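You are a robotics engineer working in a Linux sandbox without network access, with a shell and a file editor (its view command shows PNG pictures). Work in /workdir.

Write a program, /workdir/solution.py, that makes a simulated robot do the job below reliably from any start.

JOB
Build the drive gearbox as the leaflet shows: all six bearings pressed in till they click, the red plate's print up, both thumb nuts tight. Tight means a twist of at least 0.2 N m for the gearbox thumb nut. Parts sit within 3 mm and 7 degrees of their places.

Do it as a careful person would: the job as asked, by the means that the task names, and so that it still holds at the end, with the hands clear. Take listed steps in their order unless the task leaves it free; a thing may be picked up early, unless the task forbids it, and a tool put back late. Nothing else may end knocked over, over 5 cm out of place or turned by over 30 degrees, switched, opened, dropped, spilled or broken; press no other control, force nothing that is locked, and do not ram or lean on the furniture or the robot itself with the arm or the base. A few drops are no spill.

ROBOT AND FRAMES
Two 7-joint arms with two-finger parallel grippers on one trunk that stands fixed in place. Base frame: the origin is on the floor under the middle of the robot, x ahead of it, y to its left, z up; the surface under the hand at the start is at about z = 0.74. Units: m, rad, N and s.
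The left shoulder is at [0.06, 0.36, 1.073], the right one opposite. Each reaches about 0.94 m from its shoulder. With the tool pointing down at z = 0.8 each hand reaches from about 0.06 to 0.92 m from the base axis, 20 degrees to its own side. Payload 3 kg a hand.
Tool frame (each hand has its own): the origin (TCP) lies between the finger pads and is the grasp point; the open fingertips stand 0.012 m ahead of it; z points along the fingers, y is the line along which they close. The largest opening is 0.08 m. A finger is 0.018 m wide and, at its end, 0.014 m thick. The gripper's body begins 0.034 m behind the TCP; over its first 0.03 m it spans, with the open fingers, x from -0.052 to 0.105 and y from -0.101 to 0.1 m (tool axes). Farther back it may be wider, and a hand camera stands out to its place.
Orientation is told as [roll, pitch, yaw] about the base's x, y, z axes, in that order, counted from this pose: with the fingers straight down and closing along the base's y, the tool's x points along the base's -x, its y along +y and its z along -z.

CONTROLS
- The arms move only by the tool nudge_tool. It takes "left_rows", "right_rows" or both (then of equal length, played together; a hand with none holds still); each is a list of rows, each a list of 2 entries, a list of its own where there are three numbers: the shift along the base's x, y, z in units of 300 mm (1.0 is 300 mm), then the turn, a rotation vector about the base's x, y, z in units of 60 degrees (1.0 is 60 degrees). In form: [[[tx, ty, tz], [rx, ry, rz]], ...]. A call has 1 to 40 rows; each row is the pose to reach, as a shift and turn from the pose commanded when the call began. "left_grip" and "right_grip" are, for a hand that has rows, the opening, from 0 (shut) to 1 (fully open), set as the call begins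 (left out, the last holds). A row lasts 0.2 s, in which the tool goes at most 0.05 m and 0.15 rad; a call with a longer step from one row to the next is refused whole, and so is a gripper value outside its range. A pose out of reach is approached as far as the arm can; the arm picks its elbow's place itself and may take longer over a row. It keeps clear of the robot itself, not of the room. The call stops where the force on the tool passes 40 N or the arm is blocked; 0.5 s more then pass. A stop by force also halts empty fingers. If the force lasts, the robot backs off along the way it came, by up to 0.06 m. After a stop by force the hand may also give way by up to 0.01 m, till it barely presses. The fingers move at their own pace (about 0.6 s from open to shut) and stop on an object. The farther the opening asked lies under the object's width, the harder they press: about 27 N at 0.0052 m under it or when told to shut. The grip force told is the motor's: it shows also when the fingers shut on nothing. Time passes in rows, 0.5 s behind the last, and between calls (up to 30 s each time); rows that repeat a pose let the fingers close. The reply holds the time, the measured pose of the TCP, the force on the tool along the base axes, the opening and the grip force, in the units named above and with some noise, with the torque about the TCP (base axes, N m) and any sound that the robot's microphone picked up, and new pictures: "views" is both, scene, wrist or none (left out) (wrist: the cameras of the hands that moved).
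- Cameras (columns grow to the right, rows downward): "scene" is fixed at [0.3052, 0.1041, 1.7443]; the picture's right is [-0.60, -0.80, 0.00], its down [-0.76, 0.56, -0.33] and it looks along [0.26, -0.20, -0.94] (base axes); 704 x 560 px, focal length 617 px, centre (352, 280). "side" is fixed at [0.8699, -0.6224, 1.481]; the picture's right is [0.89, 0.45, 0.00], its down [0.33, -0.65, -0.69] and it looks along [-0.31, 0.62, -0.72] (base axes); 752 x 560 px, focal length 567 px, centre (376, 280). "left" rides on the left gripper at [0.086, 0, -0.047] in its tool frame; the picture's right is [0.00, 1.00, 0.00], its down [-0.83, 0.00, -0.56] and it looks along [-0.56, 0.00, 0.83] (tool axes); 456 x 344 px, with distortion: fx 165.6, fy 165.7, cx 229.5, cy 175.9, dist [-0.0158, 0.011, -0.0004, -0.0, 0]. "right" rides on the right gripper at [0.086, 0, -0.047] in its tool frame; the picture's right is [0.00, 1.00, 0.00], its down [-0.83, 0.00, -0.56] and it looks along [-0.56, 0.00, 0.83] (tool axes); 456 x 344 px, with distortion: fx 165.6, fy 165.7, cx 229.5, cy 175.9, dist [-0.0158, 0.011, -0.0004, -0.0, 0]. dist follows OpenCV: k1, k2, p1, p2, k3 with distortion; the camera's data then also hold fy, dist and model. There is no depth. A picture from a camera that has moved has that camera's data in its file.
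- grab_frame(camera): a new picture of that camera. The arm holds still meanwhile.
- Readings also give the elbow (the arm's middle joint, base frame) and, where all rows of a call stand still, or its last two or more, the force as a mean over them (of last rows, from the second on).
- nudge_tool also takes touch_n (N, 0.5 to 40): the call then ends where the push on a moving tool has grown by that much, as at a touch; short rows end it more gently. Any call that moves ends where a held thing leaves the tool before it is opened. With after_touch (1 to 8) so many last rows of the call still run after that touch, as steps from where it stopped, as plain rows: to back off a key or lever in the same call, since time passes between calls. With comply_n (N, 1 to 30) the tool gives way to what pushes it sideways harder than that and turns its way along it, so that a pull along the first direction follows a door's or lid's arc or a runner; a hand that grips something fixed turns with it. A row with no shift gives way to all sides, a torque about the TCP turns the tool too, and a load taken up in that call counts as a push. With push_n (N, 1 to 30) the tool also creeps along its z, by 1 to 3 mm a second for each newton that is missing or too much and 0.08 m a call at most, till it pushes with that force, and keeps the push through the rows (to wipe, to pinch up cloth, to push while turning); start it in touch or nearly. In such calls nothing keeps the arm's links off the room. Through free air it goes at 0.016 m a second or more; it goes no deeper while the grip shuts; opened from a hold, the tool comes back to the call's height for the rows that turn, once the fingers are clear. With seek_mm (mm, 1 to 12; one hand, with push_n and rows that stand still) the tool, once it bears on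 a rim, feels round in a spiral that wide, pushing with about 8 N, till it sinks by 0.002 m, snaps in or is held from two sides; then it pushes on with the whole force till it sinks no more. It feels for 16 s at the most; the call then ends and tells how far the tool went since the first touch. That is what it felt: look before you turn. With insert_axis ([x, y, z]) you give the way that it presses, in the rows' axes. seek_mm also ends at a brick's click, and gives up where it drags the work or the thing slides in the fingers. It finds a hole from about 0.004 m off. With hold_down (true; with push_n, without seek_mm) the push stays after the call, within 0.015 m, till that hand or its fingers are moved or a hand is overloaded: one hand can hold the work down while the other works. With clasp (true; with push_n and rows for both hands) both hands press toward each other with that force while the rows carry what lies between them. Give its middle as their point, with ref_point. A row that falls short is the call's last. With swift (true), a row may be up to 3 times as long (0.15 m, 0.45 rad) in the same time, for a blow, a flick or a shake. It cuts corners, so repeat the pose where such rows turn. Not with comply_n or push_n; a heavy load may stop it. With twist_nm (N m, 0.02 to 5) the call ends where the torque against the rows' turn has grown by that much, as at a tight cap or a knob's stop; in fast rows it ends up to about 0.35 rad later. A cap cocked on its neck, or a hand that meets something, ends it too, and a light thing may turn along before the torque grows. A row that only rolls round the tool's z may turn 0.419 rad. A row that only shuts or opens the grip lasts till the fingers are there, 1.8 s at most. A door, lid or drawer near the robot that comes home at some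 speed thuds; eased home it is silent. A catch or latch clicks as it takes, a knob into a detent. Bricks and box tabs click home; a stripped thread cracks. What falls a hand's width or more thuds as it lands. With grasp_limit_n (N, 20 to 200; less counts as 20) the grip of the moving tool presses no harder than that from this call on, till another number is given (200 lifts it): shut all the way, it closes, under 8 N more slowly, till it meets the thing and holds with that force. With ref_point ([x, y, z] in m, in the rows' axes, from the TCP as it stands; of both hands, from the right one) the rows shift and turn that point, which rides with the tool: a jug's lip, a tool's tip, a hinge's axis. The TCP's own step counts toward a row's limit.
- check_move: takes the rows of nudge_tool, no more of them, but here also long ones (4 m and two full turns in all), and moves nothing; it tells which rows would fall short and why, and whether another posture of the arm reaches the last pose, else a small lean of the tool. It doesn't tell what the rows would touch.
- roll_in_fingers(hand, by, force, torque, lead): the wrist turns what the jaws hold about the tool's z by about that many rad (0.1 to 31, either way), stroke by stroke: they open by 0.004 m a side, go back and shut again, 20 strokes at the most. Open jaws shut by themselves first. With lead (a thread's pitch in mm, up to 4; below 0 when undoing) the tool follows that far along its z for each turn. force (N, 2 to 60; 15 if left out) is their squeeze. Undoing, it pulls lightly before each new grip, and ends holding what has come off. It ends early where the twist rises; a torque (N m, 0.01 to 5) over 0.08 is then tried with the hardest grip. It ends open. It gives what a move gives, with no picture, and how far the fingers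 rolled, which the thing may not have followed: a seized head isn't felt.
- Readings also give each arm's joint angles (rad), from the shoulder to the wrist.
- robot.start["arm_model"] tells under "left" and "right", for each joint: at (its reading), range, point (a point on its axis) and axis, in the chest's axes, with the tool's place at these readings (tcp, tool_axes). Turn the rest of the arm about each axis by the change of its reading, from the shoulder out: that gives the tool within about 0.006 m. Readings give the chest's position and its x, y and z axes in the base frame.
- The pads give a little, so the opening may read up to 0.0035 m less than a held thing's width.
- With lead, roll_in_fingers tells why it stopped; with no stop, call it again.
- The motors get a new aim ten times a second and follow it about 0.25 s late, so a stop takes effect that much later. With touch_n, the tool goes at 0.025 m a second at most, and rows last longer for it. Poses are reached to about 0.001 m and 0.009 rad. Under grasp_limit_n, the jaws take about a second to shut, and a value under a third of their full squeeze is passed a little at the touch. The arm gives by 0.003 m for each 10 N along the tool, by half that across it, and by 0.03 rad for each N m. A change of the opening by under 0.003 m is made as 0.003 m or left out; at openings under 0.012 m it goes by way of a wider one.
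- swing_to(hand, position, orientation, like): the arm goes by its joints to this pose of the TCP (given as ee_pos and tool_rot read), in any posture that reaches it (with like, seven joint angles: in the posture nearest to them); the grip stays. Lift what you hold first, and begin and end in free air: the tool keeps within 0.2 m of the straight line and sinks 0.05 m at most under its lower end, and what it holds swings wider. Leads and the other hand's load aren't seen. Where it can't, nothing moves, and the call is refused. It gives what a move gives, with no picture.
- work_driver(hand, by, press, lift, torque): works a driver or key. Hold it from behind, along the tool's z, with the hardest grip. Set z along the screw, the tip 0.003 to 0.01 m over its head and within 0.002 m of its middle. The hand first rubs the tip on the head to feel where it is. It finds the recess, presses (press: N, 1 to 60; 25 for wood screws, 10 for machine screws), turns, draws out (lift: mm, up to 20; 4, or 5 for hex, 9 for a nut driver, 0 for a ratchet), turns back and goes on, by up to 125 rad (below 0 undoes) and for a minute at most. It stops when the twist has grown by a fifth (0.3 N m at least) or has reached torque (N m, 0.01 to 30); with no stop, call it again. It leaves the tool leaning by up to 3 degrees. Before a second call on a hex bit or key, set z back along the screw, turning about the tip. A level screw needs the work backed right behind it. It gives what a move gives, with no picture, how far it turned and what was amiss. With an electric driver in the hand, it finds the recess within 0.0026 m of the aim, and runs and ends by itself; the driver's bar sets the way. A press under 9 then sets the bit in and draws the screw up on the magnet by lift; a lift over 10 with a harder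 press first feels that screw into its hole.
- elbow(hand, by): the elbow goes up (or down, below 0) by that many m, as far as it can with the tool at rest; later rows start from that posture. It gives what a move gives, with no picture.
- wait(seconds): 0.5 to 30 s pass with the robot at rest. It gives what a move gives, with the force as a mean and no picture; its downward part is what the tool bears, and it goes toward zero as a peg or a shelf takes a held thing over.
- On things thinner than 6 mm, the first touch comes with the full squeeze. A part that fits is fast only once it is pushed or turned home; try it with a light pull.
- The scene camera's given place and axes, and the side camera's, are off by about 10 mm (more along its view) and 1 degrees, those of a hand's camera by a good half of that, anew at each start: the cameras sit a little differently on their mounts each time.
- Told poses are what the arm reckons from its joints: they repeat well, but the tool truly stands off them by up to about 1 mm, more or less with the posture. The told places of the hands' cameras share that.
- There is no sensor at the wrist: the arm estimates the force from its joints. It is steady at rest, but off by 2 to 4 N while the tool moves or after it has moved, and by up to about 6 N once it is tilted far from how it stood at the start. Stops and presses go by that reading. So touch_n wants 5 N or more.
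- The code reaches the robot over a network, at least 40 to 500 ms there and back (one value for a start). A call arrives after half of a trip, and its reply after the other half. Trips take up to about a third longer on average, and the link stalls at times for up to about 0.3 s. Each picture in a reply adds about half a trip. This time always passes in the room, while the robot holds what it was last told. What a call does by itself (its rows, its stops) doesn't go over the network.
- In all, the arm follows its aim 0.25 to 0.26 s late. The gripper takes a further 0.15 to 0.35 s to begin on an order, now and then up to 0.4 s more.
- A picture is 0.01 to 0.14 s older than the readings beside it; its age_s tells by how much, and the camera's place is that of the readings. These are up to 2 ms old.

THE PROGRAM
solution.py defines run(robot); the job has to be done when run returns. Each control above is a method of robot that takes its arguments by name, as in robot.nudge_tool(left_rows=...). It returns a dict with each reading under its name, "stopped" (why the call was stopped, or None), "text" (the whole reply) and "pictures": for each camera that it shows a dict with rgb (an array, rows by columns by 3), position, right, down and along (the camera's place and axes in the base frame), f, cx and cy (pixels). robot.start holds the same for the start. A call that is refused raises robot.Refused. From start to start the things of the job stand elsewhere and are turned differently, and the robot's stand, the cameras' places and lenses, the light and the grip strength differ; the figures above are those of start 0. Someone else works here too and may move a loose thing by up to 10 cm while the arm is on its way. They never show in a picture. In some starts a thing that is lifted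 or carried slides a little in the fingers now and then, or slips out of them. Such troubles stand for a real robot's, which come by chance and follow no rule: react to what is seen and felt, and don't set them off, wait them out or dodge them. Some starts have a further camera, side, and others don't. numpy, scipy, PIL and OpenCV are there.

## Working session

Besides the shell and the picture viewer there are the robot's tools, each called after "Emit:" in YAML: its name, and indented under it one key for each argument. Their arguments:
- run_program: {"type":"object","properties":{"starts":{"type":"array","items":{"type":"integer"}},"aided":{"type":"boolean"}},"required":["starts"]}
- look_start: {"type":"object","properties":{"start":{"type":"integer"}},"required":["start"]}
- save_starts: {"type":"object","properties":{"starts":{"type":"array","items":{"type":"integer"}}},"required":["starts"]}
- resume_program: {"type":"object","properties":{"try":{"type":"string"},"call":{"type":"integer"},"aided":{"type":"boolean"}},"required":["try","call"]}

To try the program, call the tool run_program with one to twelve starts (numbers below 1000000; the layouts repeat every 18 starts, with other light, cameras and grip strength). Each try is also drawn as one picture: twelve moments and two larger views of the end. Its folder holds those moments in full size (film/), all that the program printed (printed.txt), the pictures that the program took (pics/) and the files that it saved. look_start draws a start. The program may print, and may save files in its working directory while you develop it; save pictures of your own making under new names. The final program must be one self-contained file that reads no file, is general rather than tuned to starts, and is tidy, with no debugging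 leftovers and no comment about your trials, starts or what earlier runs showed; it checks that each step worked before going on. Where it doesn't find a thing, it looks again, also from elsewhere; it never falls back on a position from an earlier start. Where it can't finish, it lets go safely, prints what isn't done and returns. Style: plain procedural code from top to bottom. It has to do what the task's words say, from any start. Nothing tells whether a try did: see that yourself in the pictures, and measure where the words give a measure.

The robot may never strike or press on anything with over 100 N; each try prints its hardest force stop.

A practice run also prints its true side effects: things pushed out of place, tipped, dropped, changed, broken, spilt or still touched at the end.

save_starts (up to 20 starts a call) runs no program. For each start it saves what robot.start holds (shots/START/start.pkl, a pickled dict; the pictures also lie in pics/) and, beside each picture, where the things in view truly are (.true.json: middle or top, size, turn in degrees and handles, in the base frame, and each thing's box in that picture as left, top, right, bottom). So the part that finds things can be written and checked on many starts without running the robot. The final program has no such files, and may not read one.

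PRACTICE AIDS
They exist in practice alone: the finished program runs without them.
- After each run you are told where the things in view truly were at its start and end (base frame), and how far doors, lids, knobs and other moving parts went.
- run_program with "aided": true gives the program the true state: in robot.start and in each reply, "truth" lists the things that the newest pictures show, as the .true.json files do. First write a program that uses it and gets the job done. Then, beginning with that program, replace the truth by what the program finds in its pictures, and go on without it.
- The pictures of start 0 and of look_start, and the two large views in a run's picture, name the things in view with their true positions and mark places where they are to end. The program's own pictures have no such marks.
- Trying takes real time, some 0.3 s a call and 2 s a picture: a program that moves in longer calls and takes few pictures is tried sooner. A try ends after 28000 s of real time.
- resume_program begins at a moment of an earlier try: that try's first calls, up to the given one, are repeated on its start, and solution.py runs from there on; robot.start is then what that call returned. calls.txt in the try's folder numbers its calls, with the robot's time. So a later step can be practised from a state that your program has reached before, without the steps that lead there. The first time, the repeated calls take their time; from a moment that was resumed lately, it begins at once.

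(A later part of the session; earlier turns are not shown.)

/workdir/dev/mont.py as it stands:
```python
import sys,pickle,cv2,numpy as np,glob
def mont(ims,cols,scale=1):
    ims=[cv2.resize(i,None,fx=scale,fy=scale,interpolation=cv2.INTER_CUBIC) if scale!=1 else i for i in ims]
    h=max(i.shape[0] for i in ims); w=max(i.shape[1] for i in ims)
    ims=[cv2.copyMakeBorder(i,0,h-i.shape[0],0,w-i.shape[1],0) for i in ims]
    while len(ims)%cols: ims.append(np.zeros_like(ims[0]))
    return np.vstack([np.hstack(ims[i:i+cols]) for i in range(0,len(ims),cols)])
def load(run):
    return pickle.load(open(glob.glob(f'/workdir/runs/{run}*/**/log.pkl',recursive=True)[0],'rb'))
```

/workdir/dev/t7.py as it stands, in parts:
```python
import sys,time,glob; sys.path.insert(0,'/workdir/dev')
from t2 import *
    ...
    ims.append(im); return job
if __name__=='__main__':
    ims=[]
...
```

```bash
cd /workdir && cat > dev/s.sh <<'E'
#!/bin/sh
# s.sh RUN from to [all]  : log between sim times; compact unless 'all'
f=$(ls -d /workdir/runs/$1 | head -1)/out.txt
if [ -n "$4" ]; then awk -v a=$2 -v b=$3 '$1+0>=a && $1+0<=b' $f | grep -v '= align' | sed 's/  */ /g; s/ q \[[^]]*\]//' | cut -c1-170
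else awk -v a=$2 -v b=$3 '$1+0>=a && $1+0<=b' $f | grep -E 'install|TRUTH|PRINT|height_err|fetch|recover|put_down|tighten' | grep -v '< install True' | sed 's/  */ /g' | cut -c1-200; fi
E
chmod +x dev/s.sh; dev/s.sh 015_start4 130 700; echo; dev/s.sh 015_start5 0 700; echo;  dev/s.sh 015_start0 0 760
```

```text
 136.2 = height_error bearing@IN -> 0.0002727
 136.2 TRUTH [('gearbox bearing', [0.407, 0.094, 0.752], [0.748, 0.757], 121.0, 0)]
 136.2 > install bearing@MID
 186.1 = height_error bearing@MID -> -1.279e-05
 186.1 TRUTH [('gearbox bearing', [0.447, 0.088, 0.752], [0.748, 0.757], 66.0, 0)]
 186.1 > install bearing@OUT
 235.0 = height_error bearing@OUT -> 0.0003395
 235.0 TRUTH [('gearbox bearing', [0.487, 0.082, 0.752], [0.748, 0.757], 0.0, 0)]
 235.0 > install short shaft@IN
 273.7 = height_error short shaft@IN -> 0.000545
 273.7 TRUTH [('short gear shaft', [0.407, 0.094, 0.77], [0.746, 0.794], 96.0, 0)]
 273.7 > install short shaft@MID
 304.8 = height_error short shaft@MID -> 0.0008108
 304.8 TRUTH [('short gear shaft', [0.447, 0.088, 0.77], [0.746, 0.794], -138.0, 0)]
 304.8 > install long shaft@OUT
 356.9 = height_error long shaft@OUT -> 0.001111
 356.9 TRUTH [('long gear shaft', [0.488, 0.082, 0.779], [0.746, 0.812], 37.0, 0)]
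 356.9 > install small black gear@IN
 403.1 = height_error small black gear@IN -> 0.001124
 403.1 TRUTH [('small black gear', [0.407, 0.094, 0.763], [0.757, 0.769], 65.0, 0)]
 403.1 > install large black gear@MID
 462.7 = height_error large black gear@MID -> 0.002116
 462.7 TRUTH [('large black gear', [0.443, 0.082, 0.764], [0.758, 0.77], 0.0, 0)]
 462.7 > install spacer@OUT
 503.9 = height_error spacer@OUT -> -0.007363
 503.9 TRUTH [('white spacer', [0.488, 0.079, 0.747], [0.74, 0.753], -109.0, 0)]
 503.9 > install spacer@IN
 555.7 = height_error spacer@IN -> 0.003389
 555.7 TRUTH [('white spacer', [0.403, 0.085, 0.776], [0.769, 0.783], 25.0, 0)]
 555.7 > install small bronze gear@MID
 599.9 = height_error small bronze gear@MID -> 0.004024
 599.9 TRUTH [('large black gear', [0.442, 0.082, 0.764], [0.758, 0.77], 13.0, 0), ('small bronze gear', [0.442, 0.082, 0.776], [0.77, 0.783], -166.0, 0)]
 599.9 > install large bronze gear@OUT
 604.2 PRINT Step 12: no large bronze gear where it was seen.
 604.2 > recover
 609.5 > install large bronze gear@OUT
 609.5 > fetch large bronze gear@OUT
 609.5 PRINT Step 12: no hand can bring the large bronze gear to its place.
 609.5 > recover
 609.5 > install large bronze gear@OUT
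 609.5 > fetch large bronze gear@OUT
 609.5 PRINT Step 12: no hand can bring the large bronze gear to its place.
 609.5 > recover
 609.5 > install large bronze gear@OUT
 609.5 > fetch large bronze gear@OUT
 609.5 PRINT Step 12: no hand can bring the large bronze gear to its place.
 609.5 > recover
 609.5 > install large bronze gear@OUT
 609.5 > fetch large bronze gear@OUT
 609.5 PRINT Step 12: no hand can bring the large bronze gear to its place.
 609.5 > recover
 609.5 > install large bronze gear@OUT
 609.5 > fetch large bronze gear@OUT
 609.5 PRINT Step 12: no hand can bring the large bronze gear to its place.
 609.5 > recover
 609.5 > install large bronze gear@OUT
 609.5 > fetch large bronze gear@OUT
 609.5 PRINT Step 12: no hand can bring the large bronze gear to its place.
 609.5 > recover
 609.5 > install large bronze gear@OUT
 609.5 > fetch large bronze gear@OUT
 609.5 PRINT Step 12: no hand can bring the large bronze gear to its place.
 609.5 PRINT Not done: large bronze gear at OUT.
 609.5 PRINT Not done: standoff at IN stud.
 609.5 PRINT Not done: standoff at OUT stud.
 609.5 PRINT Not done: plate at MID.
 609.5 PRINT Not done: bearing at IN.
 609.5 PRINT Not done: bearing at MID.
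 609.5 PRINT Not done: bearing at OUT.
 609.5 PRINT Not done: nut at IN stud.
 609.5 PRINT Not done: nut at OUT stud.

 88.4 > install bearing@IN
 133.4 = height_error bearing@IN -> 5.994e-05
 133.4 TRUTH []
 133.4 > install bearing@MID
 178.8 = height_error bearing@MID -> 0.0002751
 178.8 TRUTH [('gearbox bearing', [0.59, 0.067, 0.752], [0.748, 0.757], -16.0, 0)]
 178.8 > install bearing@OUT
 225.3 = height_error bearing@OUT -> 0.0003009
 225.3 TRUTH [('gearbox bearing', [0.59, 0.027, 0.752], [0.748, 0.757], 14.0, 0)]
 225.3 > install short shaft@IN
 259.5 = height_error short shaft@IN -> 0.0004804
 259.5 TRUTH [('short gear shaft', [0.59, 0.108, 0.77], [0.746, 0.794], -85.0, 0)]
 259.5 > install short shaft@MID
 294.0 = height_error short shaft@MID -> -0.000537
 294.0 TRUTH [('short gear shaft', [0.59, 0.067, 0.77], [0.746, 0.794], -138.0, 0)]
 294.0 > install long shaft@OUT
 329.0 = height_error long shaft@OUT -> 0.0002939
 329.0 TRUTH [('long gear shaft', [0.59, 0.027, 0.779], [0.746, 0.812], -94.0, 0)]
 329.0 > install small black gear@IN
 382.6 = height_error small black gear@IN -> -7.777e-05
 382.6 TRUTH [('small black gear', [0.591, 0.108, 0.763], [0.757, 0.769], 120.0, 0)]
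 382.6 > install large black gear@MID
 386.5 PRINT Step 8: no large black gear where it was seen.
 386.5 > recover
 391.2 > install large black gear@MID
 391.2 > fetch large black gear@MID
 391.2 PRINT Step 8: no hand can bring the large black gear to its place.
 391.2 > recover
 391.2 > install large black gear@MID
 391.2 > fetch large black gear@MID
 391.2 PRINT Step 8: no hand can bring the large black gear to its place.
 391.2 > recover
 416.6 > install large black gear@MID
 416.6 > fetch large black gear@MID
 416.6 PRINT Step 8: no hand can bring the large black gear to its place.
 416.6 > recover
 421.8 > install large black gear@MID
 421.8 > fetch large black gear@MID
 421.8 PRINT Step 8: no hand can bring the large black gear to its place.
 421.8 > recover
 421.8 > install large black gear@MID
 421.8 > fetch large black gear@MID
 421.8 PRINT Step 8: no hand can bring the large black gear to its place.
 421.8 > recover
 421.8 > install large black gear@MID
 421.8 > fetch large black gear@MID
 421.8 PRINT Step 8: no hand can bring the large black gear to its place.
 421.8 > recover
 421.8 > install large black gear@MID
 421.8 > fetch large black gear@MID
 421.8 PRINT Step 8: no hand can bring the large black gear to its place.
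 421.8 PRINT Not done: large black gear at MID.
 421.8 PRINT Not done: spacer at OUT.
 421.8 PRINT Not done: spacer at IN.
 421.8 PRINT Not done: small bronze gear at MID.
 421.8 PRINT Not done: large bronze gear at OUT.
 421.8 PRINT Not done: standoff at IN stud.
 421.8 PRINT Not done: standoff at OUT stud.
 421.8 PRINT Not done: plate at MID.
 421.8 PRINT Not done: bearing at IN.
 421.8 PRINT Not done: bearing at MID.
 421.8 PRINT Not done: bearing at OUT.
 421.8 PRINT Not done: nut at IN stud.
 421.8 PRINT Not done: nut at OUT stud.

 83.0 > install bearing@IN
 132.4 = height_error bearing@IN -> 0.0003194
 132.4 TRUTH []
 132.4 > install bearing@MID
 150.1 PRINT Step 2: the bearing is not between the fingers.
 150.1 > recover
 178.5 > install bearing@MID
 235.1 = height_error bearing@MID -> -4.474e-05
 235.1 TRUTH [('gearbox bearing', [0.537, -0.107, 0.752], [0.748, 0.757], 137.0, 0)]
 235.1 > install bearing@OUT
 289.1 = height_error bearing@OUT -> 0.0003048
 289.1 TRUTH [('gearbox bearing', [0.496, -0.104, 0.752], [0.748, 0.757], -177.0, 0)]
 289.1 > install short shaft@IN
 330.4 = height_error short shaft@IN -> 0.000332
 330.4 TRUTH [('short gear shaft', [0.577, -0.11, 0.77], [0.746, 0.794], 157.0, 0)]
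 330.4 > install short shaft@MID
 368.3 = height_error short shaft@MID -> 0.0002632
 368.3 TRUTH [('short gear shaft', [0.537, -0.107, 0.77], [0.746, 0.794], 148.0, 0)]
 368.3 > install long shaft@OUT
 403.0 = height_error long shaft@OUT -> 0.0005726
 403.0 TRUTH [('long gear shaft', [0.496, -0.104, 0.779], [0.746, 0.812], 69.0, 0)]
 403.0 > install small black gear@IN
 457.4 = height_error small black gear@IN -> 0.0008291
 457.4 TRUTH [('small black gear', [0.577, -0.111, 0.763], [0.757, 0.769], -140.0, 0)]
 457.4 > install large black gear@MID
 507.4 = height_error large black gear@MID -> 0.002023
 507.4 TRUTH [('large black gear', [0.537, -0.107, 0.764], [0.758, 0.77], -138.0, 0)]
 507.4 > install spacer@OUT
 556.6 = height_error spacer@OUT -> 0.001382
 556.6 TRUTH [('white spacer', [0.496, -0.104, 0.765], [0.758, 0.771], 31.0, 0)]
 556.6 > install spacer@IN
 604.2 = height_error spacer@IN -> 0.003
 604.2 TRUTH [('white spacer', [0.578, -0.111, 0.777], [0.77, 0.784], -68.0, 0)]
 604.2 > install small bronze gear@MID
 661.8 = height_error small bronze gear@MID -> 0.003
 661.8 TRUTH [('large black gear', [0.537, -0.108, 0.764], [0.757, 0.77], -152.0, 1), ('small bronze gear', [0.537, -0.108, 0.776], [0.77, 0.783], 22.0, 1)]
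 661.8 > install large bronze gear@OUT
 714.0 = height_error large bronze gear@OUT -> 0.00372
 714.0 TRUTH [('large bronze gear', [0.495, -0.105, 0.777], [0.771, 0.784], 136.0, 0)]
 714.0 > install standoff@IN stud
```

```bash
cd /workdir && dev/s.sh 015_start4 400 506 all
```

```text
 400.0 . l 2 [406.5 93.5 786.2] [ 4. 3. -2756.] F [ 0.9 0.4 -0.5] T-0.41 w32.3 
 401.1 . l 6 [409.2 93.8 841.9] [ 5. -4. -2758.] F [ 1.6 0.4 -0.6] T-0.06 w32.3 
 403.1 # picture 39 left call 264
 403.1 = height_error small black gear@IN -> 0.001124
 403.1 < install True
 403.1 TRUTH [('small black gear', [0.407, 0.094, 0.763], [0.757, 0.769], 65.0, 0)]
 403.1 > install large black gear@MID
 403.1 = choose large black gear@MID -> (large black gear/left[ 573.4 -136.6 756.5 -2635.4 0. 0. ] c0.0 -2.765)
 403.1 > look_at large black gear/left[ 573.4 -136.6 756.5 -2635.4 0. 0. ] c0.0
 403.1 . l 7 [ 572.8 -136.1 829.7] [ 2. -1. -2634.] F [ 0. -1.6 -1.7] T0.01 w64.3 
 406.2 . l 1 [ 573. -135.9 829.9] [ 4. -1. -2632.] F [ 0.1 -1.8 -1.7] T0.00 w64.3 
 407.1 # picture 40 left call 267
 407.1 = find_part large black gear [ 573.4 -136.6 740. 0. ] 0.012 -> ([ 575. -136.4 740. 0. ] 0.9821)
 407.1 < look_at True
 407.1 > take large black gear/left[ 573.4 -136.6 756.5 -2635.4 0. 0. ] c0.0
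 407.1 . l 5 [ 575.4 -135.9 772.3] [ 4. -1. -2632.] F [-0.2 -0.5 -0.5] T-0.25 w64.3 
 409.1 . l 5 [ 575.2 -136.3 758.9] [ 4. -1. -2632.] F [-0.7 -0.6 -1.2] T-0.31 w64.3 
 410.9 . l 4 [ 575. -136.1 756.7] [ 4. -1. -2632.] F [-0.2 -0.8 -1.2] T-0.08 w64.3 
 412.4 . l 3 [ 575. -136.1 756.8] [ 6. -2. -2632.] F [-0.3 -1.2 -1. ] T-0.08 w54.5 
 414.1 offset [ 0.2 0. -16.8 2632. ] 0.0545
 414.1 . l 14 [447. 87.7 843.1] [ 0. -2. -2765.] F [ 0.5 -0.7 -2.7] T-0.16 w54.5 
 417.7 > aim_at large black gear@MID
 417.7 . l 1 [446.9 87.6 842.9] [ 0. -2. -2765.] F [ 0.4 -0.9 -2.3] T-0.15 w54.5 
 418.7 # picture 41 left call 274
 418.7 < aim_at [ 444.6 88.4 794. -144.6]
 418.7 > enter large black gear@MID [ 444.6 88.4 794. -144.6] -2.765
 418.7 . l 2 [444.9 89. 820.7] [ 0. -2. -2766.] F [ 0.8 -1.1 -3.3] T-0.20 w54.5 
 420.8 . l 3 [445.1 88.9 814.5] [ 0. -3. -2765.] F [ 1.5 -1.3 -2.9] T-0.20 w54.5 
 422.1 . l 1 [444.4 87.4 815. ] [ 0. -2. -2765.] F [ 1.3 -1.7 -3.2] T-0.30 w54.5 
 423.1 . l 1 [445.1 89. 814.5] [ 0. -3. -2765.] F [ 0.8 -1. -3.2] T-0.32 w54.5 
 424.0 . l 1 [445.2 89.1 814.9] [ 0. -2. -2765.] F [ 1.1 -1. -3.5] T-0.30 w54.5 
 424.9 . l 7 {'touch_n': 7} [444.5 89. 805.7] [ 0. -2. -2765.] F [ 0. -0.6 -3.7] T-0.08 w54.5 
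 427.1 < enter True
 427.1 > slide_home large black gear@MID
 427.1 . l 23 {'touch_n': 7} [445.1 88.4 799.8] [ 2. -2. -2765.] F [ 0.2 -0.9 -1.1] T0.00 w54.5 ['stopped in row 7 (left hand): the force on the tool changed by as much a
 429.3 . l 22 [445.1 90.2 800.3] [ 5. -2. -1627.] F [-0.4 6.6 7. ] T-0.80 w54.5 ['heard: pop, pop']
 434.4 . l 9 [445.3 87.8 797.6] [ 7. 0. -2771.] F [ 4.3 -4.7 -2.2] T-0.07 w54.5 
 437.0 . l 17 {'touch_n': 7} [445.3 87.6 796.5] [ 10. 1. -2772.] F [ 3.7 -3.7 -2. ] T-0.23 w54.5 ['stopped in row 4 (left hand): the force on the tool changed by as much 
 438.5 . l 22 [445.3 91.6 796.2] [ -7. 0. -1618.] F [ 0.7 3.2 -1.9] T-0.38 w54.5 
 443.6 . l 9 [445.5 87.4 794.5] [ 7. 4. -2763.] F [ 4.2 -4.8 -2.5] T0.04 w54.5 
 446.2 . l 15 {'touch_n': 7} [446.1 87.1 794.2] [ 13. 5. -2765.] F [ 1.8 -4.8 -2.2] T-0.12 w54.5 ['stopped in row 5 (left hand): the force on the tool changed by as much 
 447.8 . l 4 [445.6 86.9 792.9] [ 9. 4. -2667.] F [ 2.4 -4. 2.4] T-0.18 w54.5 
 449.3 . l 1 [445.7 86.8 792.9] [ 7. 2. -2763.] F [ 2.2 -6.2 0.4] T-0.14 w54.5 
 450.2 . l 14 {'touch_n': 7} [446.5 86.9 793.4] [ 16. 3. -2764.] F [ 3.8 -5.9 -1. ] T-0.15 w54.5 ['stopped in row 4 (left hand): the force on the tool changed by as much 
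 451.7 . l 4 [445.7 86.5 792.3] [ 11. -4. -2663.] F [ 3.7 -4.3 1.5] T-0.10 w54.5 
 453.2 . l 1 [445.8 86.5 792.1] [ 10. 2. -2763.] F [ 2.7 -7.4 2.1] T-0.06 w54.5 
 454.2 . l 13 {'touch_n': 7} [446.5 86.9 792.7] [ 19. 5. -2766.] F [ 2.6 -6.2 -2.9] T-0.10 w54.5 ['stopped in row 4 (left hand): the force on the tool changed by as much 
 455.6 . l 4 [445.8 86.7 791.3] [ 11. 3. -2662.] F [ 1.4 -5.8 2. ] T-0.01 w54.5 
 457.2 . l 1 [446. 86.7 791.2] [ 12. 2. -2766.] F [ 3.1 -9.1 2.2] T-0.08 w54.5 
 458.1 < slide_home True
 458.1 > let_go
 458.1 . l 4 [444.2 88.6 790.1] [ 0. -4. -2761.] F [ 0.1 -1.4 -1.1] T-0.09 w63.5 
 459.8 . l 2 [444.6 88.5 803.6] [ 0. -4. -2761.] F [-0.3 -0.7 -2.1] T-0.14 w63.5 
 461.0 . l 5 [444.5 89.1 842. ] [ -18. -4. -2760.] F [ 0.6 0.5 -1.2] T-0.16 w63.5 
 462.7 # picture 42 left call 299
 462.7 = height_error large black gear@MID -> 0.002116
 462.7 < install True
 462.7 TRUTH [('large black gear', [0.443, 0.082, 0.764], [0.758, 0.77], 0.0, 0)]
 462.7 > install spacer@OUT
 462.7 = choose spacer@OUT -> (spacer/left[ 669.6 -77.9 756.5 -2756.2 0. 0. ] c0.0 -0.3243)
 462.7 > look_at spacer/left[ 669.6 -77.9 756.5 -2756.2 0. 0. ] c0.0
 462.7 . l 7 [667.4 -76.3 828.6] [ -20. -7. -2752.] F [ 0.8 -0.2 -1.6] T-0.29 w29.5 
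 465.9 . l 1 [667.7 -75.9 828.8] [ -17. -5. -2751.] F [ 1.2 -0.3 -1.7] T-0.28 w29.5 
 466.8 # picture 43 left call 302
 466.8 = find_part spacer [669.6 -77.9 740. 0. ] 0.012 -> ([671.3 -77. 740. 0. ] 1)
 466.8 < look_at True
 466.8 > take spacer/left[ 669.6 -77.9 756.5 -2756.2 0. 0. ] c0.0
 466.8 . l 5 [668.8 -75.4 772.6] [ -17. -5. -2752.] F [ 0.8 -0.8 -1.4] T-0.07 w29.5 
 468.9 . l 5 [669.6 -74.8 758.5] [ -17. -5. -2751.] F [-0.3 -0.9 -1.3] T-0.02 w29.5 
 470.6 . l 1 [670.3 -76.8 758.3] [ -18. -5. -2761.] F [ 0. -0.6 -2.2] T-0.14 w29.5 
 471.6 . l 1 [671.8 -77. 759.8] [ -17. -5. -2750.] F [-0.6 -1.1 -1.7] T-0.15 w29.5 
 472.5 . l 1 [671.8 -76.9 759.7] [ -17. -5. -2760.] F [-1. -0.8 -1.2] T-0.14 w29.5 
 473.4 . l 5 [669.5 -75.4 755.6] [ -17. -5. -2751.] F [-1.4 -0.4 -1.2] T-0.22 w29.5 
 475.2 . l 1 [670.8 -76. 755.9] [ -17. -5. -2759.] F [-1.3 -1.1 -1.1] T-0.21 w29.5 
 476.1 . l 1 [671.2 -76.9 755.8] [ -17. -5. -2759.] F [-1.4 -0.6 -1.3] T-0.16 w29.5 
 477.1 . l 3 [671.3 -76.8 755.8] [ -17. -5. -2759.] F [-1.4 -0.5 -1.2] T-0.17 w20.3 
 478.8 offset [ 0.1 0. -15.8 2759. ] 0.0203
 478.8 . l 23 [480.9 80.9 858.7] [ -19. -5. -321.] F [ 1.1 0.1 -1.8] T0.04 w20.3 
 484.2 > aim_at spacer@OUT
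 484.2 . l 1 [480.9 80.9 858.7] [ -19. -5. -323.] F [ 1.1 -0.2 -1.7] T0.04 w20.3 
 485.1 # picture 44 left call 314
 485.1 < aim_at [485.2 79.6 812. -52.8]
 485.1 > enter spacer@OUT [485.2 79.6 812. -52.8] -0.3243
 485.1 . l 2 [482.4 81.7 836. ] [ -19. -5. -323.] F [ 0.4 -0.3 -0.7] T0.16 w20.3 
 486.9 . l 3 [483. 81.2 830.4] [ -19. -5. -323.] F [ 0.1 -0.2 0.5] T-0.07 w20.3 
 488.2 . l 1 [485. 80. 831.6] [ -19. -5. -323.] F [-0.3 0.4 0.9] T0.04 w20.3 
 489.1 . l 1 [484.9 80.1 831.4] [ -19. -5. -323.] F [-0.2 0.5 1.2] T0.01 w20.3 
 490.0 . l 1 [485.5 79.2 831.8] [ -19. -5. -323.] F [-0.6 0.2 1.2] T-0.01 w20.3 
 491.0 . l 8 {'touch_n': 7} [485.2 79.4 821.1] [ -19. -5. -323.] F [-0.1 0. 0.8] T-0.14 w20.3 
 493.3 < enter True
 493.3 > slide_home spacer@OUT
 493.3 . l 26 {'touch_n': 7} [485.1 79.7 783.8] [ -19. -5. -323.] F [ 2. -0.5 -0.6] T-0.23 w20.3 
 499.3 < slide_home True
 499.3 > let_go
 499.3 . l 4 [484.9 79.8 783. ] [ -14. -10. -323.] F [ 1.5 -0.6 -1. ] T-0.16 w28.3 
 500.8 . l 2 [485.3 79.6 797.9] [ -14. -10. -323.] F [ 1.1 -1.2 -1.5] T-0.16 w28.3 
 501.9 . l 6 [480.8 81. 858.2] [ -14. -10. -323.] F [ 1. -1. -0.1] T-0.20 w28.3 
 503.9 # picture 45 left call 325
 503.9 = height_error spacer@OUT -> -0.007363
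 503.9 < install True
 503.9 TRUTH [('white spacer', [0.488, 0.079, 0.747], [0.74, 0.753], -109.0, 0)]
 503.9 > install spacer@IN
 503.9 = choose spacer@IN -> (spacer/right[725.5 -96.6 756.5 110.2 0. 0. ] c1.0 2.825)
 503.9 > look_at spacer/right[725.5 -96.6 756.5 110.2 0. 0. ] c1.0
 503.9 . l 4 [480.5 80.9 979. ] [ -14. -12. -321.] F [ 0.4 -1.4 -1.5] T-0.04 w28.3 
```

```bash
cd /workdir && dev/s.sh 015_start0 137 152 all; dev/s.sh 015_start0 714 900; dev/s.sh 015_start0 790 850 all | head -70
```

```text
 137.9 # picture 21 left call 80
 137.9 = find_part bearing [767.1 218.6 740. 0. ] 0.012 -> ([763.9 218.7 740. 0. ] 1)
 137.9 < look_at True
 137.9 > take bearing/left[ 767.1 218.6 757. 1135.9 0. 0. ] c0.2
 137.9 . l 5 [763.9 219. 769.6] [ 4. 2. 1136.] F [-0.2 -0.5 -0.3] T-0.08 w40.0 
 140.2 . l 4 [763.7 219. 760.1] [ 4. 2. 1136.] F [0.3 0.6 1.3] T0.08 w40.0 
 141.8 . l 1 [763.6 219. 760.1] [ 4. 2. 1136.] F [0.3 0.5 1.3] T0.08 w40.0 
 142.8 . l 1 [764.2 218.4 760.2] [ 4. 2. 1136.] F [-0.1 1.3 1.1] T-0.01 w40.0 
 143.8 . l 1 [763.7 218.8 760.1] [ 4. 0. 1136.] F [0.3 1.4 0.9] T0.04 w40.0 
 144.8 . l 3 [763.8 218.6 757.1] [ 4. 2. 1136.] F [0.1 1. 0.9] T-0.02 w40.0 
 146.2 . l 3 [763.8 218.6 757.1] [ 4. 2. 1136.] F [0. 1. 0.7] T-0.03 w0.0 
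 148.0 . l 3 [763.8 218.6 757.1] [ 4. 2. 1136.] F [0. 1. 0.8] T-0.04 w40.0 
 150.1 PRINT Step 2: the bearing is not between the fingers.
 150.1 > recover
 150.1 > survey
 150.1 . l 9 [763.3 218.8 979.9] [ 4. 2. 1136.] F [-0.7 0.2 0. ] T-0.05 w40.0 
 714.0 = height_error large bronze gear@OUT -> 0.00372
 714.0 TRUTH [('large bronze gear', [0.495, -0.105, 0.777], [0.771, 0.784], 136.0, 0)]
 714.0 > install standoff@IN stud
 770.6 = height_error standoff@IN stud -> -0.0002993
 770.6 TRUTH [('blue standoff', [0.613, -0.1, 0.769], [0.754, 0.783], 88.0, 0)]
 770.6 > install standoff@OUT stud
 810.6 = height_error standoff@OUT stud -> 0.0008228
 810.6 TRUTH [('blue standoff', [0.453, -0.115, 0.769], [0.754, 0.783], 97.0, 0)]
 810.6 > install plate@MID
 810.6 > fetch plate@MID
 810.6 = choose_fetch plate@MID -> (plate/right[761.6 -64.1 767.9 -7. 0. 0. ] c0.5 [ 560. 20. 740. -120.9])
 832.6 > put_down [ 560. 20. 740. -120.9]
 842.7 < install False
 842.7 > install plate@MID
 842.7 > fetch plate@MID
 842.7 = choose_fetch plate@MID -> (plate/right[ 539.4 22.3 753.9 1454.5 0. 0. ] c0.0 [ 560. 20. 740. -120.9])
 862.3 > put_down [ 560. 20. 740. -120.9]
 869.9 < install False
 869.9 > install plate@MID
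 869.9 > fetch plate@MID
 869.9 = choose_fetch plate@MID -> (plate/right[ 539.2 22.9 753.9 1451.3 0. 0. ] c0.0 [ 560. 20. 740. -120.9])
 888.8 > put_down [ 560. 20. 740. -120.9]
 896.5 < install False
 896.5 > install plate@MID
 896.5 > fetch plate@MID
 896.5 = choose_fetch plate@MID -> (plate/right[ 539.4 22.7 753.9 1455.2 0. 0. ] c0.0 [ 560. 20. 740. -120.9])
 791.1 > aim_at standoff@OUT stud
 791.1 . r 1 [ 453.2 -115.7 863.7] [ 2. 2. -2960.] F [-0.8 -1.1 0.4] T-0.04 w15.4 
 792.2 # picture 62 right call 468
 792.2 < aim_at [ 454.7 -116.4 803.3 3058.2]
 792.2 > enter standoff@OUT stud [ 454.7 -116.4 803.3 3058.2] 3.32
 792.2 . r 2 [ 453.7 -116. 841.6] [ 2. 2. -2962.] F [-0.5 -0.6 1.8] T0.08 w15.4 
 794.0 . r 3 [ 453.7 -116.3 835.9] [ 2. 2. -2960.] F [0.6 0. 1.7] T0.10 w15.4 
 795.4 . r 1 [ 454.6 -116.6 835.9] [ 2. 2. -2962.] F [0.8 0.4 1.8] T0.05 w15.4 
 796.4 . r 7 {'touch_n': 7} [ 454.8 -116. 827. ] [ 0. 3. -2960.] F [1.7 3.8 1.3] T0.17 w15.4 
 798.6 < enter True
 798.6 > slide_home standoff@OUT stud
 798.6 . r 31 {'touch_n': 7} [ 454.7 -115.7 782.2] [ 2. 3. -2960.] F [-1.7 5.2 4.5] T0.19 w15.4 
 805.6 < slide_home True
 805.6 > let_go
 805.6 . r 4 [ 454.6 -116.5 782. ] [ 2. 3. -2960.] F [-0.1 0.4 1. ] T0.07 w24.3 
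 807.2 . r 3 [ 454.9 -116.8 802.4] [ 2. 3. -2960.] F [0.7 0.4 1.1] T-0.17 w24.3 
 808.6 . r 6 [ 453.7 -115.9 863.5] [ 2. 3. -2960.] F [-0.7 -0.7 1.8] T-0.12 w24.3 
 810.6 # picture 63 right call 477
 810.6 = height_error standoff@OUT stud -> 0.0008228
 810.6 < install True
 810.6 TRUTH [('blue standoff', [0.453, -0.115, 0.769], [0.754, 0.783], 97.0, 0)]
 810.6 > install plate@MID
 810.6 = choose plate@MID -> None
 810.6 > fetch plate@MID
 810.6 = choose_fetch plate@MID -> (plate/right[761.6 -64.1 767.9 -7. 0. 0. ] c0.5 [ 560. 20. 740. -120.9])
 810.6 > look_at plate/right[761.6 -64.1 767.9 -7. 0. 0. ] c0.5
 810.6 . r 25 [760.9 -63.1 830.2] [ 0. 5. -2.] F [-0.6 -0.8 0.2] T0.09 w27.3 
 819.9 . r 1 [760.9 -63.2 830.2] [ 0. 5. -2.] F [-0.5 -0.8 0.2] T0.09 w27.3 
 820.9 # picture 64 right call 480
 820.9 = find_slab plate [ 761.5 -84.3 754. -1577.8] 0.02 -> ([ 760.3 -84.4 754. -1572.3] 0.9439)
 820.9 < look_at True
 820.9 > take plate/right[761.6 -64.1 767.9 -7. 0. 0. ] c0.5
 820.9 . r 4 [759.9 -64.1 780.3] [ 0. 5. -2.] F [0.5 1. 2. ] T0.17 w27.3 
 823.6 . r 4 [760.1 -64.3 771.3] [ 0. 5. -2.] F [-0.1 1.2 1.9] T0.20 w27.3 
 825.2 . r 1 [760.1 -64. 770.1] [ 0. 5. -2.] F [-0.5 1.4 2.3] T0.18 w27.3 
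 826.2 . r 1 [760.1 -64. 770.3] [ 0. 5. -2.] F [-0.5 1.4 2.3] T0.19 w27.3 
 827.2 . r 1 [760.3 -64.3 771.7] [ 0. 5. -2.] F [-0.6 1.3 1.3] T0.07 w27.3 
 828.2 . r 4 [760.1 -64.2 768.1] [ 0. 5. -2.] F [-0.2 2.2 1.3] T0.26 w27.3 
 829.8 . r 1 [760.2 -64.2 768.2] [ 0. 5. -2.] F [-0.2 2.1 1.3] T0.25 w27.3 
 830.8 . r 3 [760.1 -64.2 768.2] [0. 5. 0.] F [-0.3 1.9 1.3] T0.26 w17.0 
 832.6 offset [ 0.3 -20.2 -14.3 -1572.3] 0.017
 832.6 > put_down [ 560. 20. 740. -120.9]
 832.6 . r 13 [538.9 22.4 774.7] [ 3. 4. 1456.] F [0.6 0.1 0.4] T0.03 w17.0 
 836.2 . r 2 [539.3 22.5 761.3] [ 3. 4. 1456.] F [ 0.1 -0.5 0.6] T0.17 w17.0 
 837.5 . r 6 {'touch_n': 7} [539.4 22. 754.2] [ 2. 4. 1456.] F [ 0.4 -1.9 6.7] T0.23 w17.0 
 839.4 > let_go
 839.4 . r 4 [539.4 22. 754.2] [ 0. 4. 1456.] F [ 1.4 -0.6 2.5] T0.24 w25.9 
 841.5 . r 2 [539.4 22.2 764.9] [ 0. 2. 1456.] F [1.6 0. 1.6] T-0.09 w25.9 
 842.7 < install False
 842.7 > install plate@MID
 842.7 = choose plate@MID -> None
 842.7 > fetch plate@MID
 842.7 = choose_fetch plate@MID -> (plate/right[ 539.4 22.3 753.9 1454.5 0. 0. ] c0.0 [ 560. 20. 740. -120.9])
 842.7 > look_at plate/right[ 539.4 22.3 753.9 1454.5 0. 0. ] c0.0
 842.7 . r 4 [539.1 22.6 830.2] [ 0. 2. 1456.] F [-0.9 -0.6 1.3] T0.00 w25.9 
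 847.5 . r 1 [538.9 22.6 829.9] [ 0. 4. 1456.] F [-1.1 -0.6 1.2] T0.01 w25.9 
 848.5 # picture 65 right call 496
 848.5 = find_slab plate [ 559.5 19.9 740. -116.3] 0.02 -> ([ 559.9 17.9 740. -119.5] 0.9397)
 848.5 < look_at True
 848.5 > take plate/right[ 539.4 22.3 753.9 1454.5 0. 0. ] c0.0
 848.5 . r 5 [539.1 21.2 766.8] [ 0. 4. 1456.] F [0.6 0.5 1.6] T0.07 w25.9 
```

```bash
cd /workdir && grep -rh "as much as" runs/0*/ --include=*.txt | cut -c1-400 | awk 'length>200' | head -3; dev/s.sh 015_start4 599 605 all;  dev/s.sh 015_start5 382 387 all; dev/s.sh 015_start9 25 52 all | grep -v '^ *[0-9.]* \. '; ls runs/015_start4
```

```text
 119.5      . l 8 {'touch_n': 7} [ 576.7 -110.5  770.9] [ -5.   0. -82.] F [-0.1  0.9  1. ] T-0.10 w0.0 q [ 0.2 -0.2  0.8] ['stopped in row 7 (left hand): the force on the tool changed by as much as was asked; the commanded pose now li']
 209.2      . l 5 {'touch_n': 7} [ 537.3 -107.8  769.8] [  -5.    2. -335.] F [-0.6  0.6  0.8] T-0.10 w30.2 q [ 0.2 -0.3  0.6] ['stopped in row 5 (left hand): the force on the tool changed by as much as was asked; the commanded pose now li']
 221.7      . l 8 {'touch_n': 7} [ 537.1 -107.5  770.7] [   3.    0. -335.] F [0.4 0.1 1.1] T-0.03 w0.0 q [ 0.2 -0.3  0.6] ['stopped in row 8 (left hand): the force on the tool changed by as much as was asked; the commanded pose now li']
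 599.9 # picture 51 right call 381
 599.9 = height_error small bronze gear@MID -> 0.004024
 599.9 < install True
 599.9 TRUTH [('large black gear', [0.442, 0.082, 0.764], [0.758, 0.77], 13.0, 0), ('small bronze gear', [0.442, 0.082, 0.776], [0.77, 0.783], -166.0, 0)]
 599.9 > install large bronze gear@OUT
 599.9 = choose large bronze gear@OUT -> (large bronze gear/right[ 699.6 -162.9 756.5 2699. 0. 0. ] c0.0 0.2018)
 599.9 > look_at large bronze gear/right[ 699.6 -162.9 756.5 2699. 0. 0. ] c0.0
 599.9 . r 9 [ 698.8 -163. 829.6] [ 0. -1. 2707.] F [-0.8 -2.1 0.6] T-0.05 w59.0 
 603.3 . r 1 [ 698.9 -163.4 829.5] [ 0. -1. 2707.] F [-0.9 -1.7 0.5] T-0.05 w59.0 
 604.2 # picture 52 right call 384
 604.2 = find_part large bronze gear [ 699.6 -162.9 740. 0. ] 0.012 -> ([ 700.1 -162.2 740. 0. ] -0.08041)
 604.2 PRINT Step 12: no large bronze gear where it was seen.
 604.2 > recover
 604.2 > survey
 604.2 . r 5 [ 698.8 -163. 979.8] [ 0. -1. 2707.] F [-1.4 -1.6 0. ] T-0.03 w59.0 
 382.6 # picture 39 right call 251
 382.6 = height_error small black gear@IN -> -7.777e-05
 382.6 < install True
 382.6 TRUTH [('small black gear', [0.591, 0.108, 0.763], [0.757, 0.769], 120.0, 0)]
 382.6 > install large black gear@MID
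 382.6 = choose large black gear@MID -> (large black gear/right[ 383.5 -97.5 756.5 2014.9 0. 0. ] c0.0 2.093)
 382.6 > look_at large black gear/right[ 383.5 -97.5 756.5 2014.9 0. 0. ] c0.0
 382.6 . r 8 [384. -98. 829.7] [ 0. -3. 2021.] F [ 1.5 3.8 -2.1] T0.08 w64.4 
 385.6 . r 1 [384.4 -97.7 829.7] [ 2. -1. 2021.] F [-0.1 3. -2.7] T0.11 w64.4 
 386.5 # picture 40 right call 254
 386.5 = find_part large black gear [383.5 -97.5 740. 0. ] 0.012 -> ([384.3 -96.7 740. 0. ] 0.4993)
 386.5 PRINT Step 8: no large black gear where it was seen.
 386.5 > recover
 386.5 > survey
 386.5 . r 5 [383.5 -97.2 980.6] [ 0. -3. 2021.] F [ 2.7 1.6 -3.2] T-0.03 w64.4 
 25.6 # picture 6 left call 15
 25.6 = find_part bearing [560.6 155.8 740. ] 0.012 -> ([561.2 155.4 740. 0. ] 0.9965)
 28.5 # picture 7 left call 17
 28.5 = find_part bearing [560.7 155.4 740. ] 0.012 -> ([561. 155.1 740. 0. ] 0.9928)
 28.5 errors {'scene': array([0., 0., 0., 0., 0., 0.]), 'left': array([-0.6, 1.5, -8.8, -9.1, 6.2, 6.1])}
 28.5 > calibrate right
 37.7 # picture 8 right call 21
 37.7 = find_part bearing [611.5 31.6 740. ] 0.03 -> ([612.5 13. 740. 0. ] 0.9416)
 39.4 # picture 9 right call 23
 39.4 = find_part bearing [612.5 13. 740. ] 0.012 -> ([611. 15.5 740. 0. ] 0.9663)
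 41.7 # picture 10 right call 25
 41.7 = find_part bearing [616.1 17.9 740. ] 0.012 -> ([613.1 16.6 740. 0. ] 0.9995)
 43.5 # picture 11 right call 27
 43.5 = find_part bearing [617.6 14.9 740. ] 0.012 -> ([613.7 18.9 740. 0. ] 0.9729)
 45.0 # picture 12 right call 29
 45.0 = find_part bearing [614.6 12. 740. ] 0.012 -> ([614.9 11.6 740. 0. ] 0.9983)
 48.4 # picture 13 right call 31
 48.4 = find_part bearing [614.9 12. 740. ] 0.012 -> ([613.5 10.3 740. 0. ] 0.9435)
 51.3 # picture 14 right call 33
 51.3 = find_part bearing [614.9 10.9 740. ] 0.012 -> ([615.4 9.5 740. 0. ] 0.9822)
 51.3 PRINT Step 1: the views of the right hand's camera disagree.
 51.3 > recover
 51.3 > survey
calls.txt
film
film.png
log.pkl
out.txt
pics
printed.txt
solution.py
```

```bash
cd /workdir && grep -rho "the force on the tool changed by as much as was asked[^']*" runs/00* runs/01[0-3]* --include=*.txt | awk 'length>100' | sed 's/[0-9.]\+/N/g' | sort | uniq -c | sort -rn | head -5; cat > dev/pics.py <<'E'
import sys; sys.path.insert(0,'/workdir/dev')
from mont import *
def pic(L,i):
    p=dict(L[i]['pic']); p['rgb']=cv2.imdecode(p['rgb'],1); return p
if __name__=='__main__':
    ims=[]; cols=3; scale=1
    for a in sys.argv[2:]:
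        if a.startswith('c='): cols=int(a[2:]); continue
        if a.startswith('s='): scale=float(a[2:]); continue
        run,idx=a.split(':'); L=pickle.load(open(f'/workdir/runs/{run}/log.pkl','rb'))
        for i in idx.split(','):
            im=pic(L,int(i))['rgb'][:,:,::-1].copy(); cv2.putText(im,f'{run[4:]}:{i}',(3,12),0,0.4,(0,255,255),1); ims.append(im)
    cv2.imwrite('/workdir/v/'+sys.argv[1]+'.png',mont(ims,cols,scale))
E
python dev/pics.py a 015_start4:52,42 015_start5:40 015_start9:9,10,11
```

```text
(no output)
```

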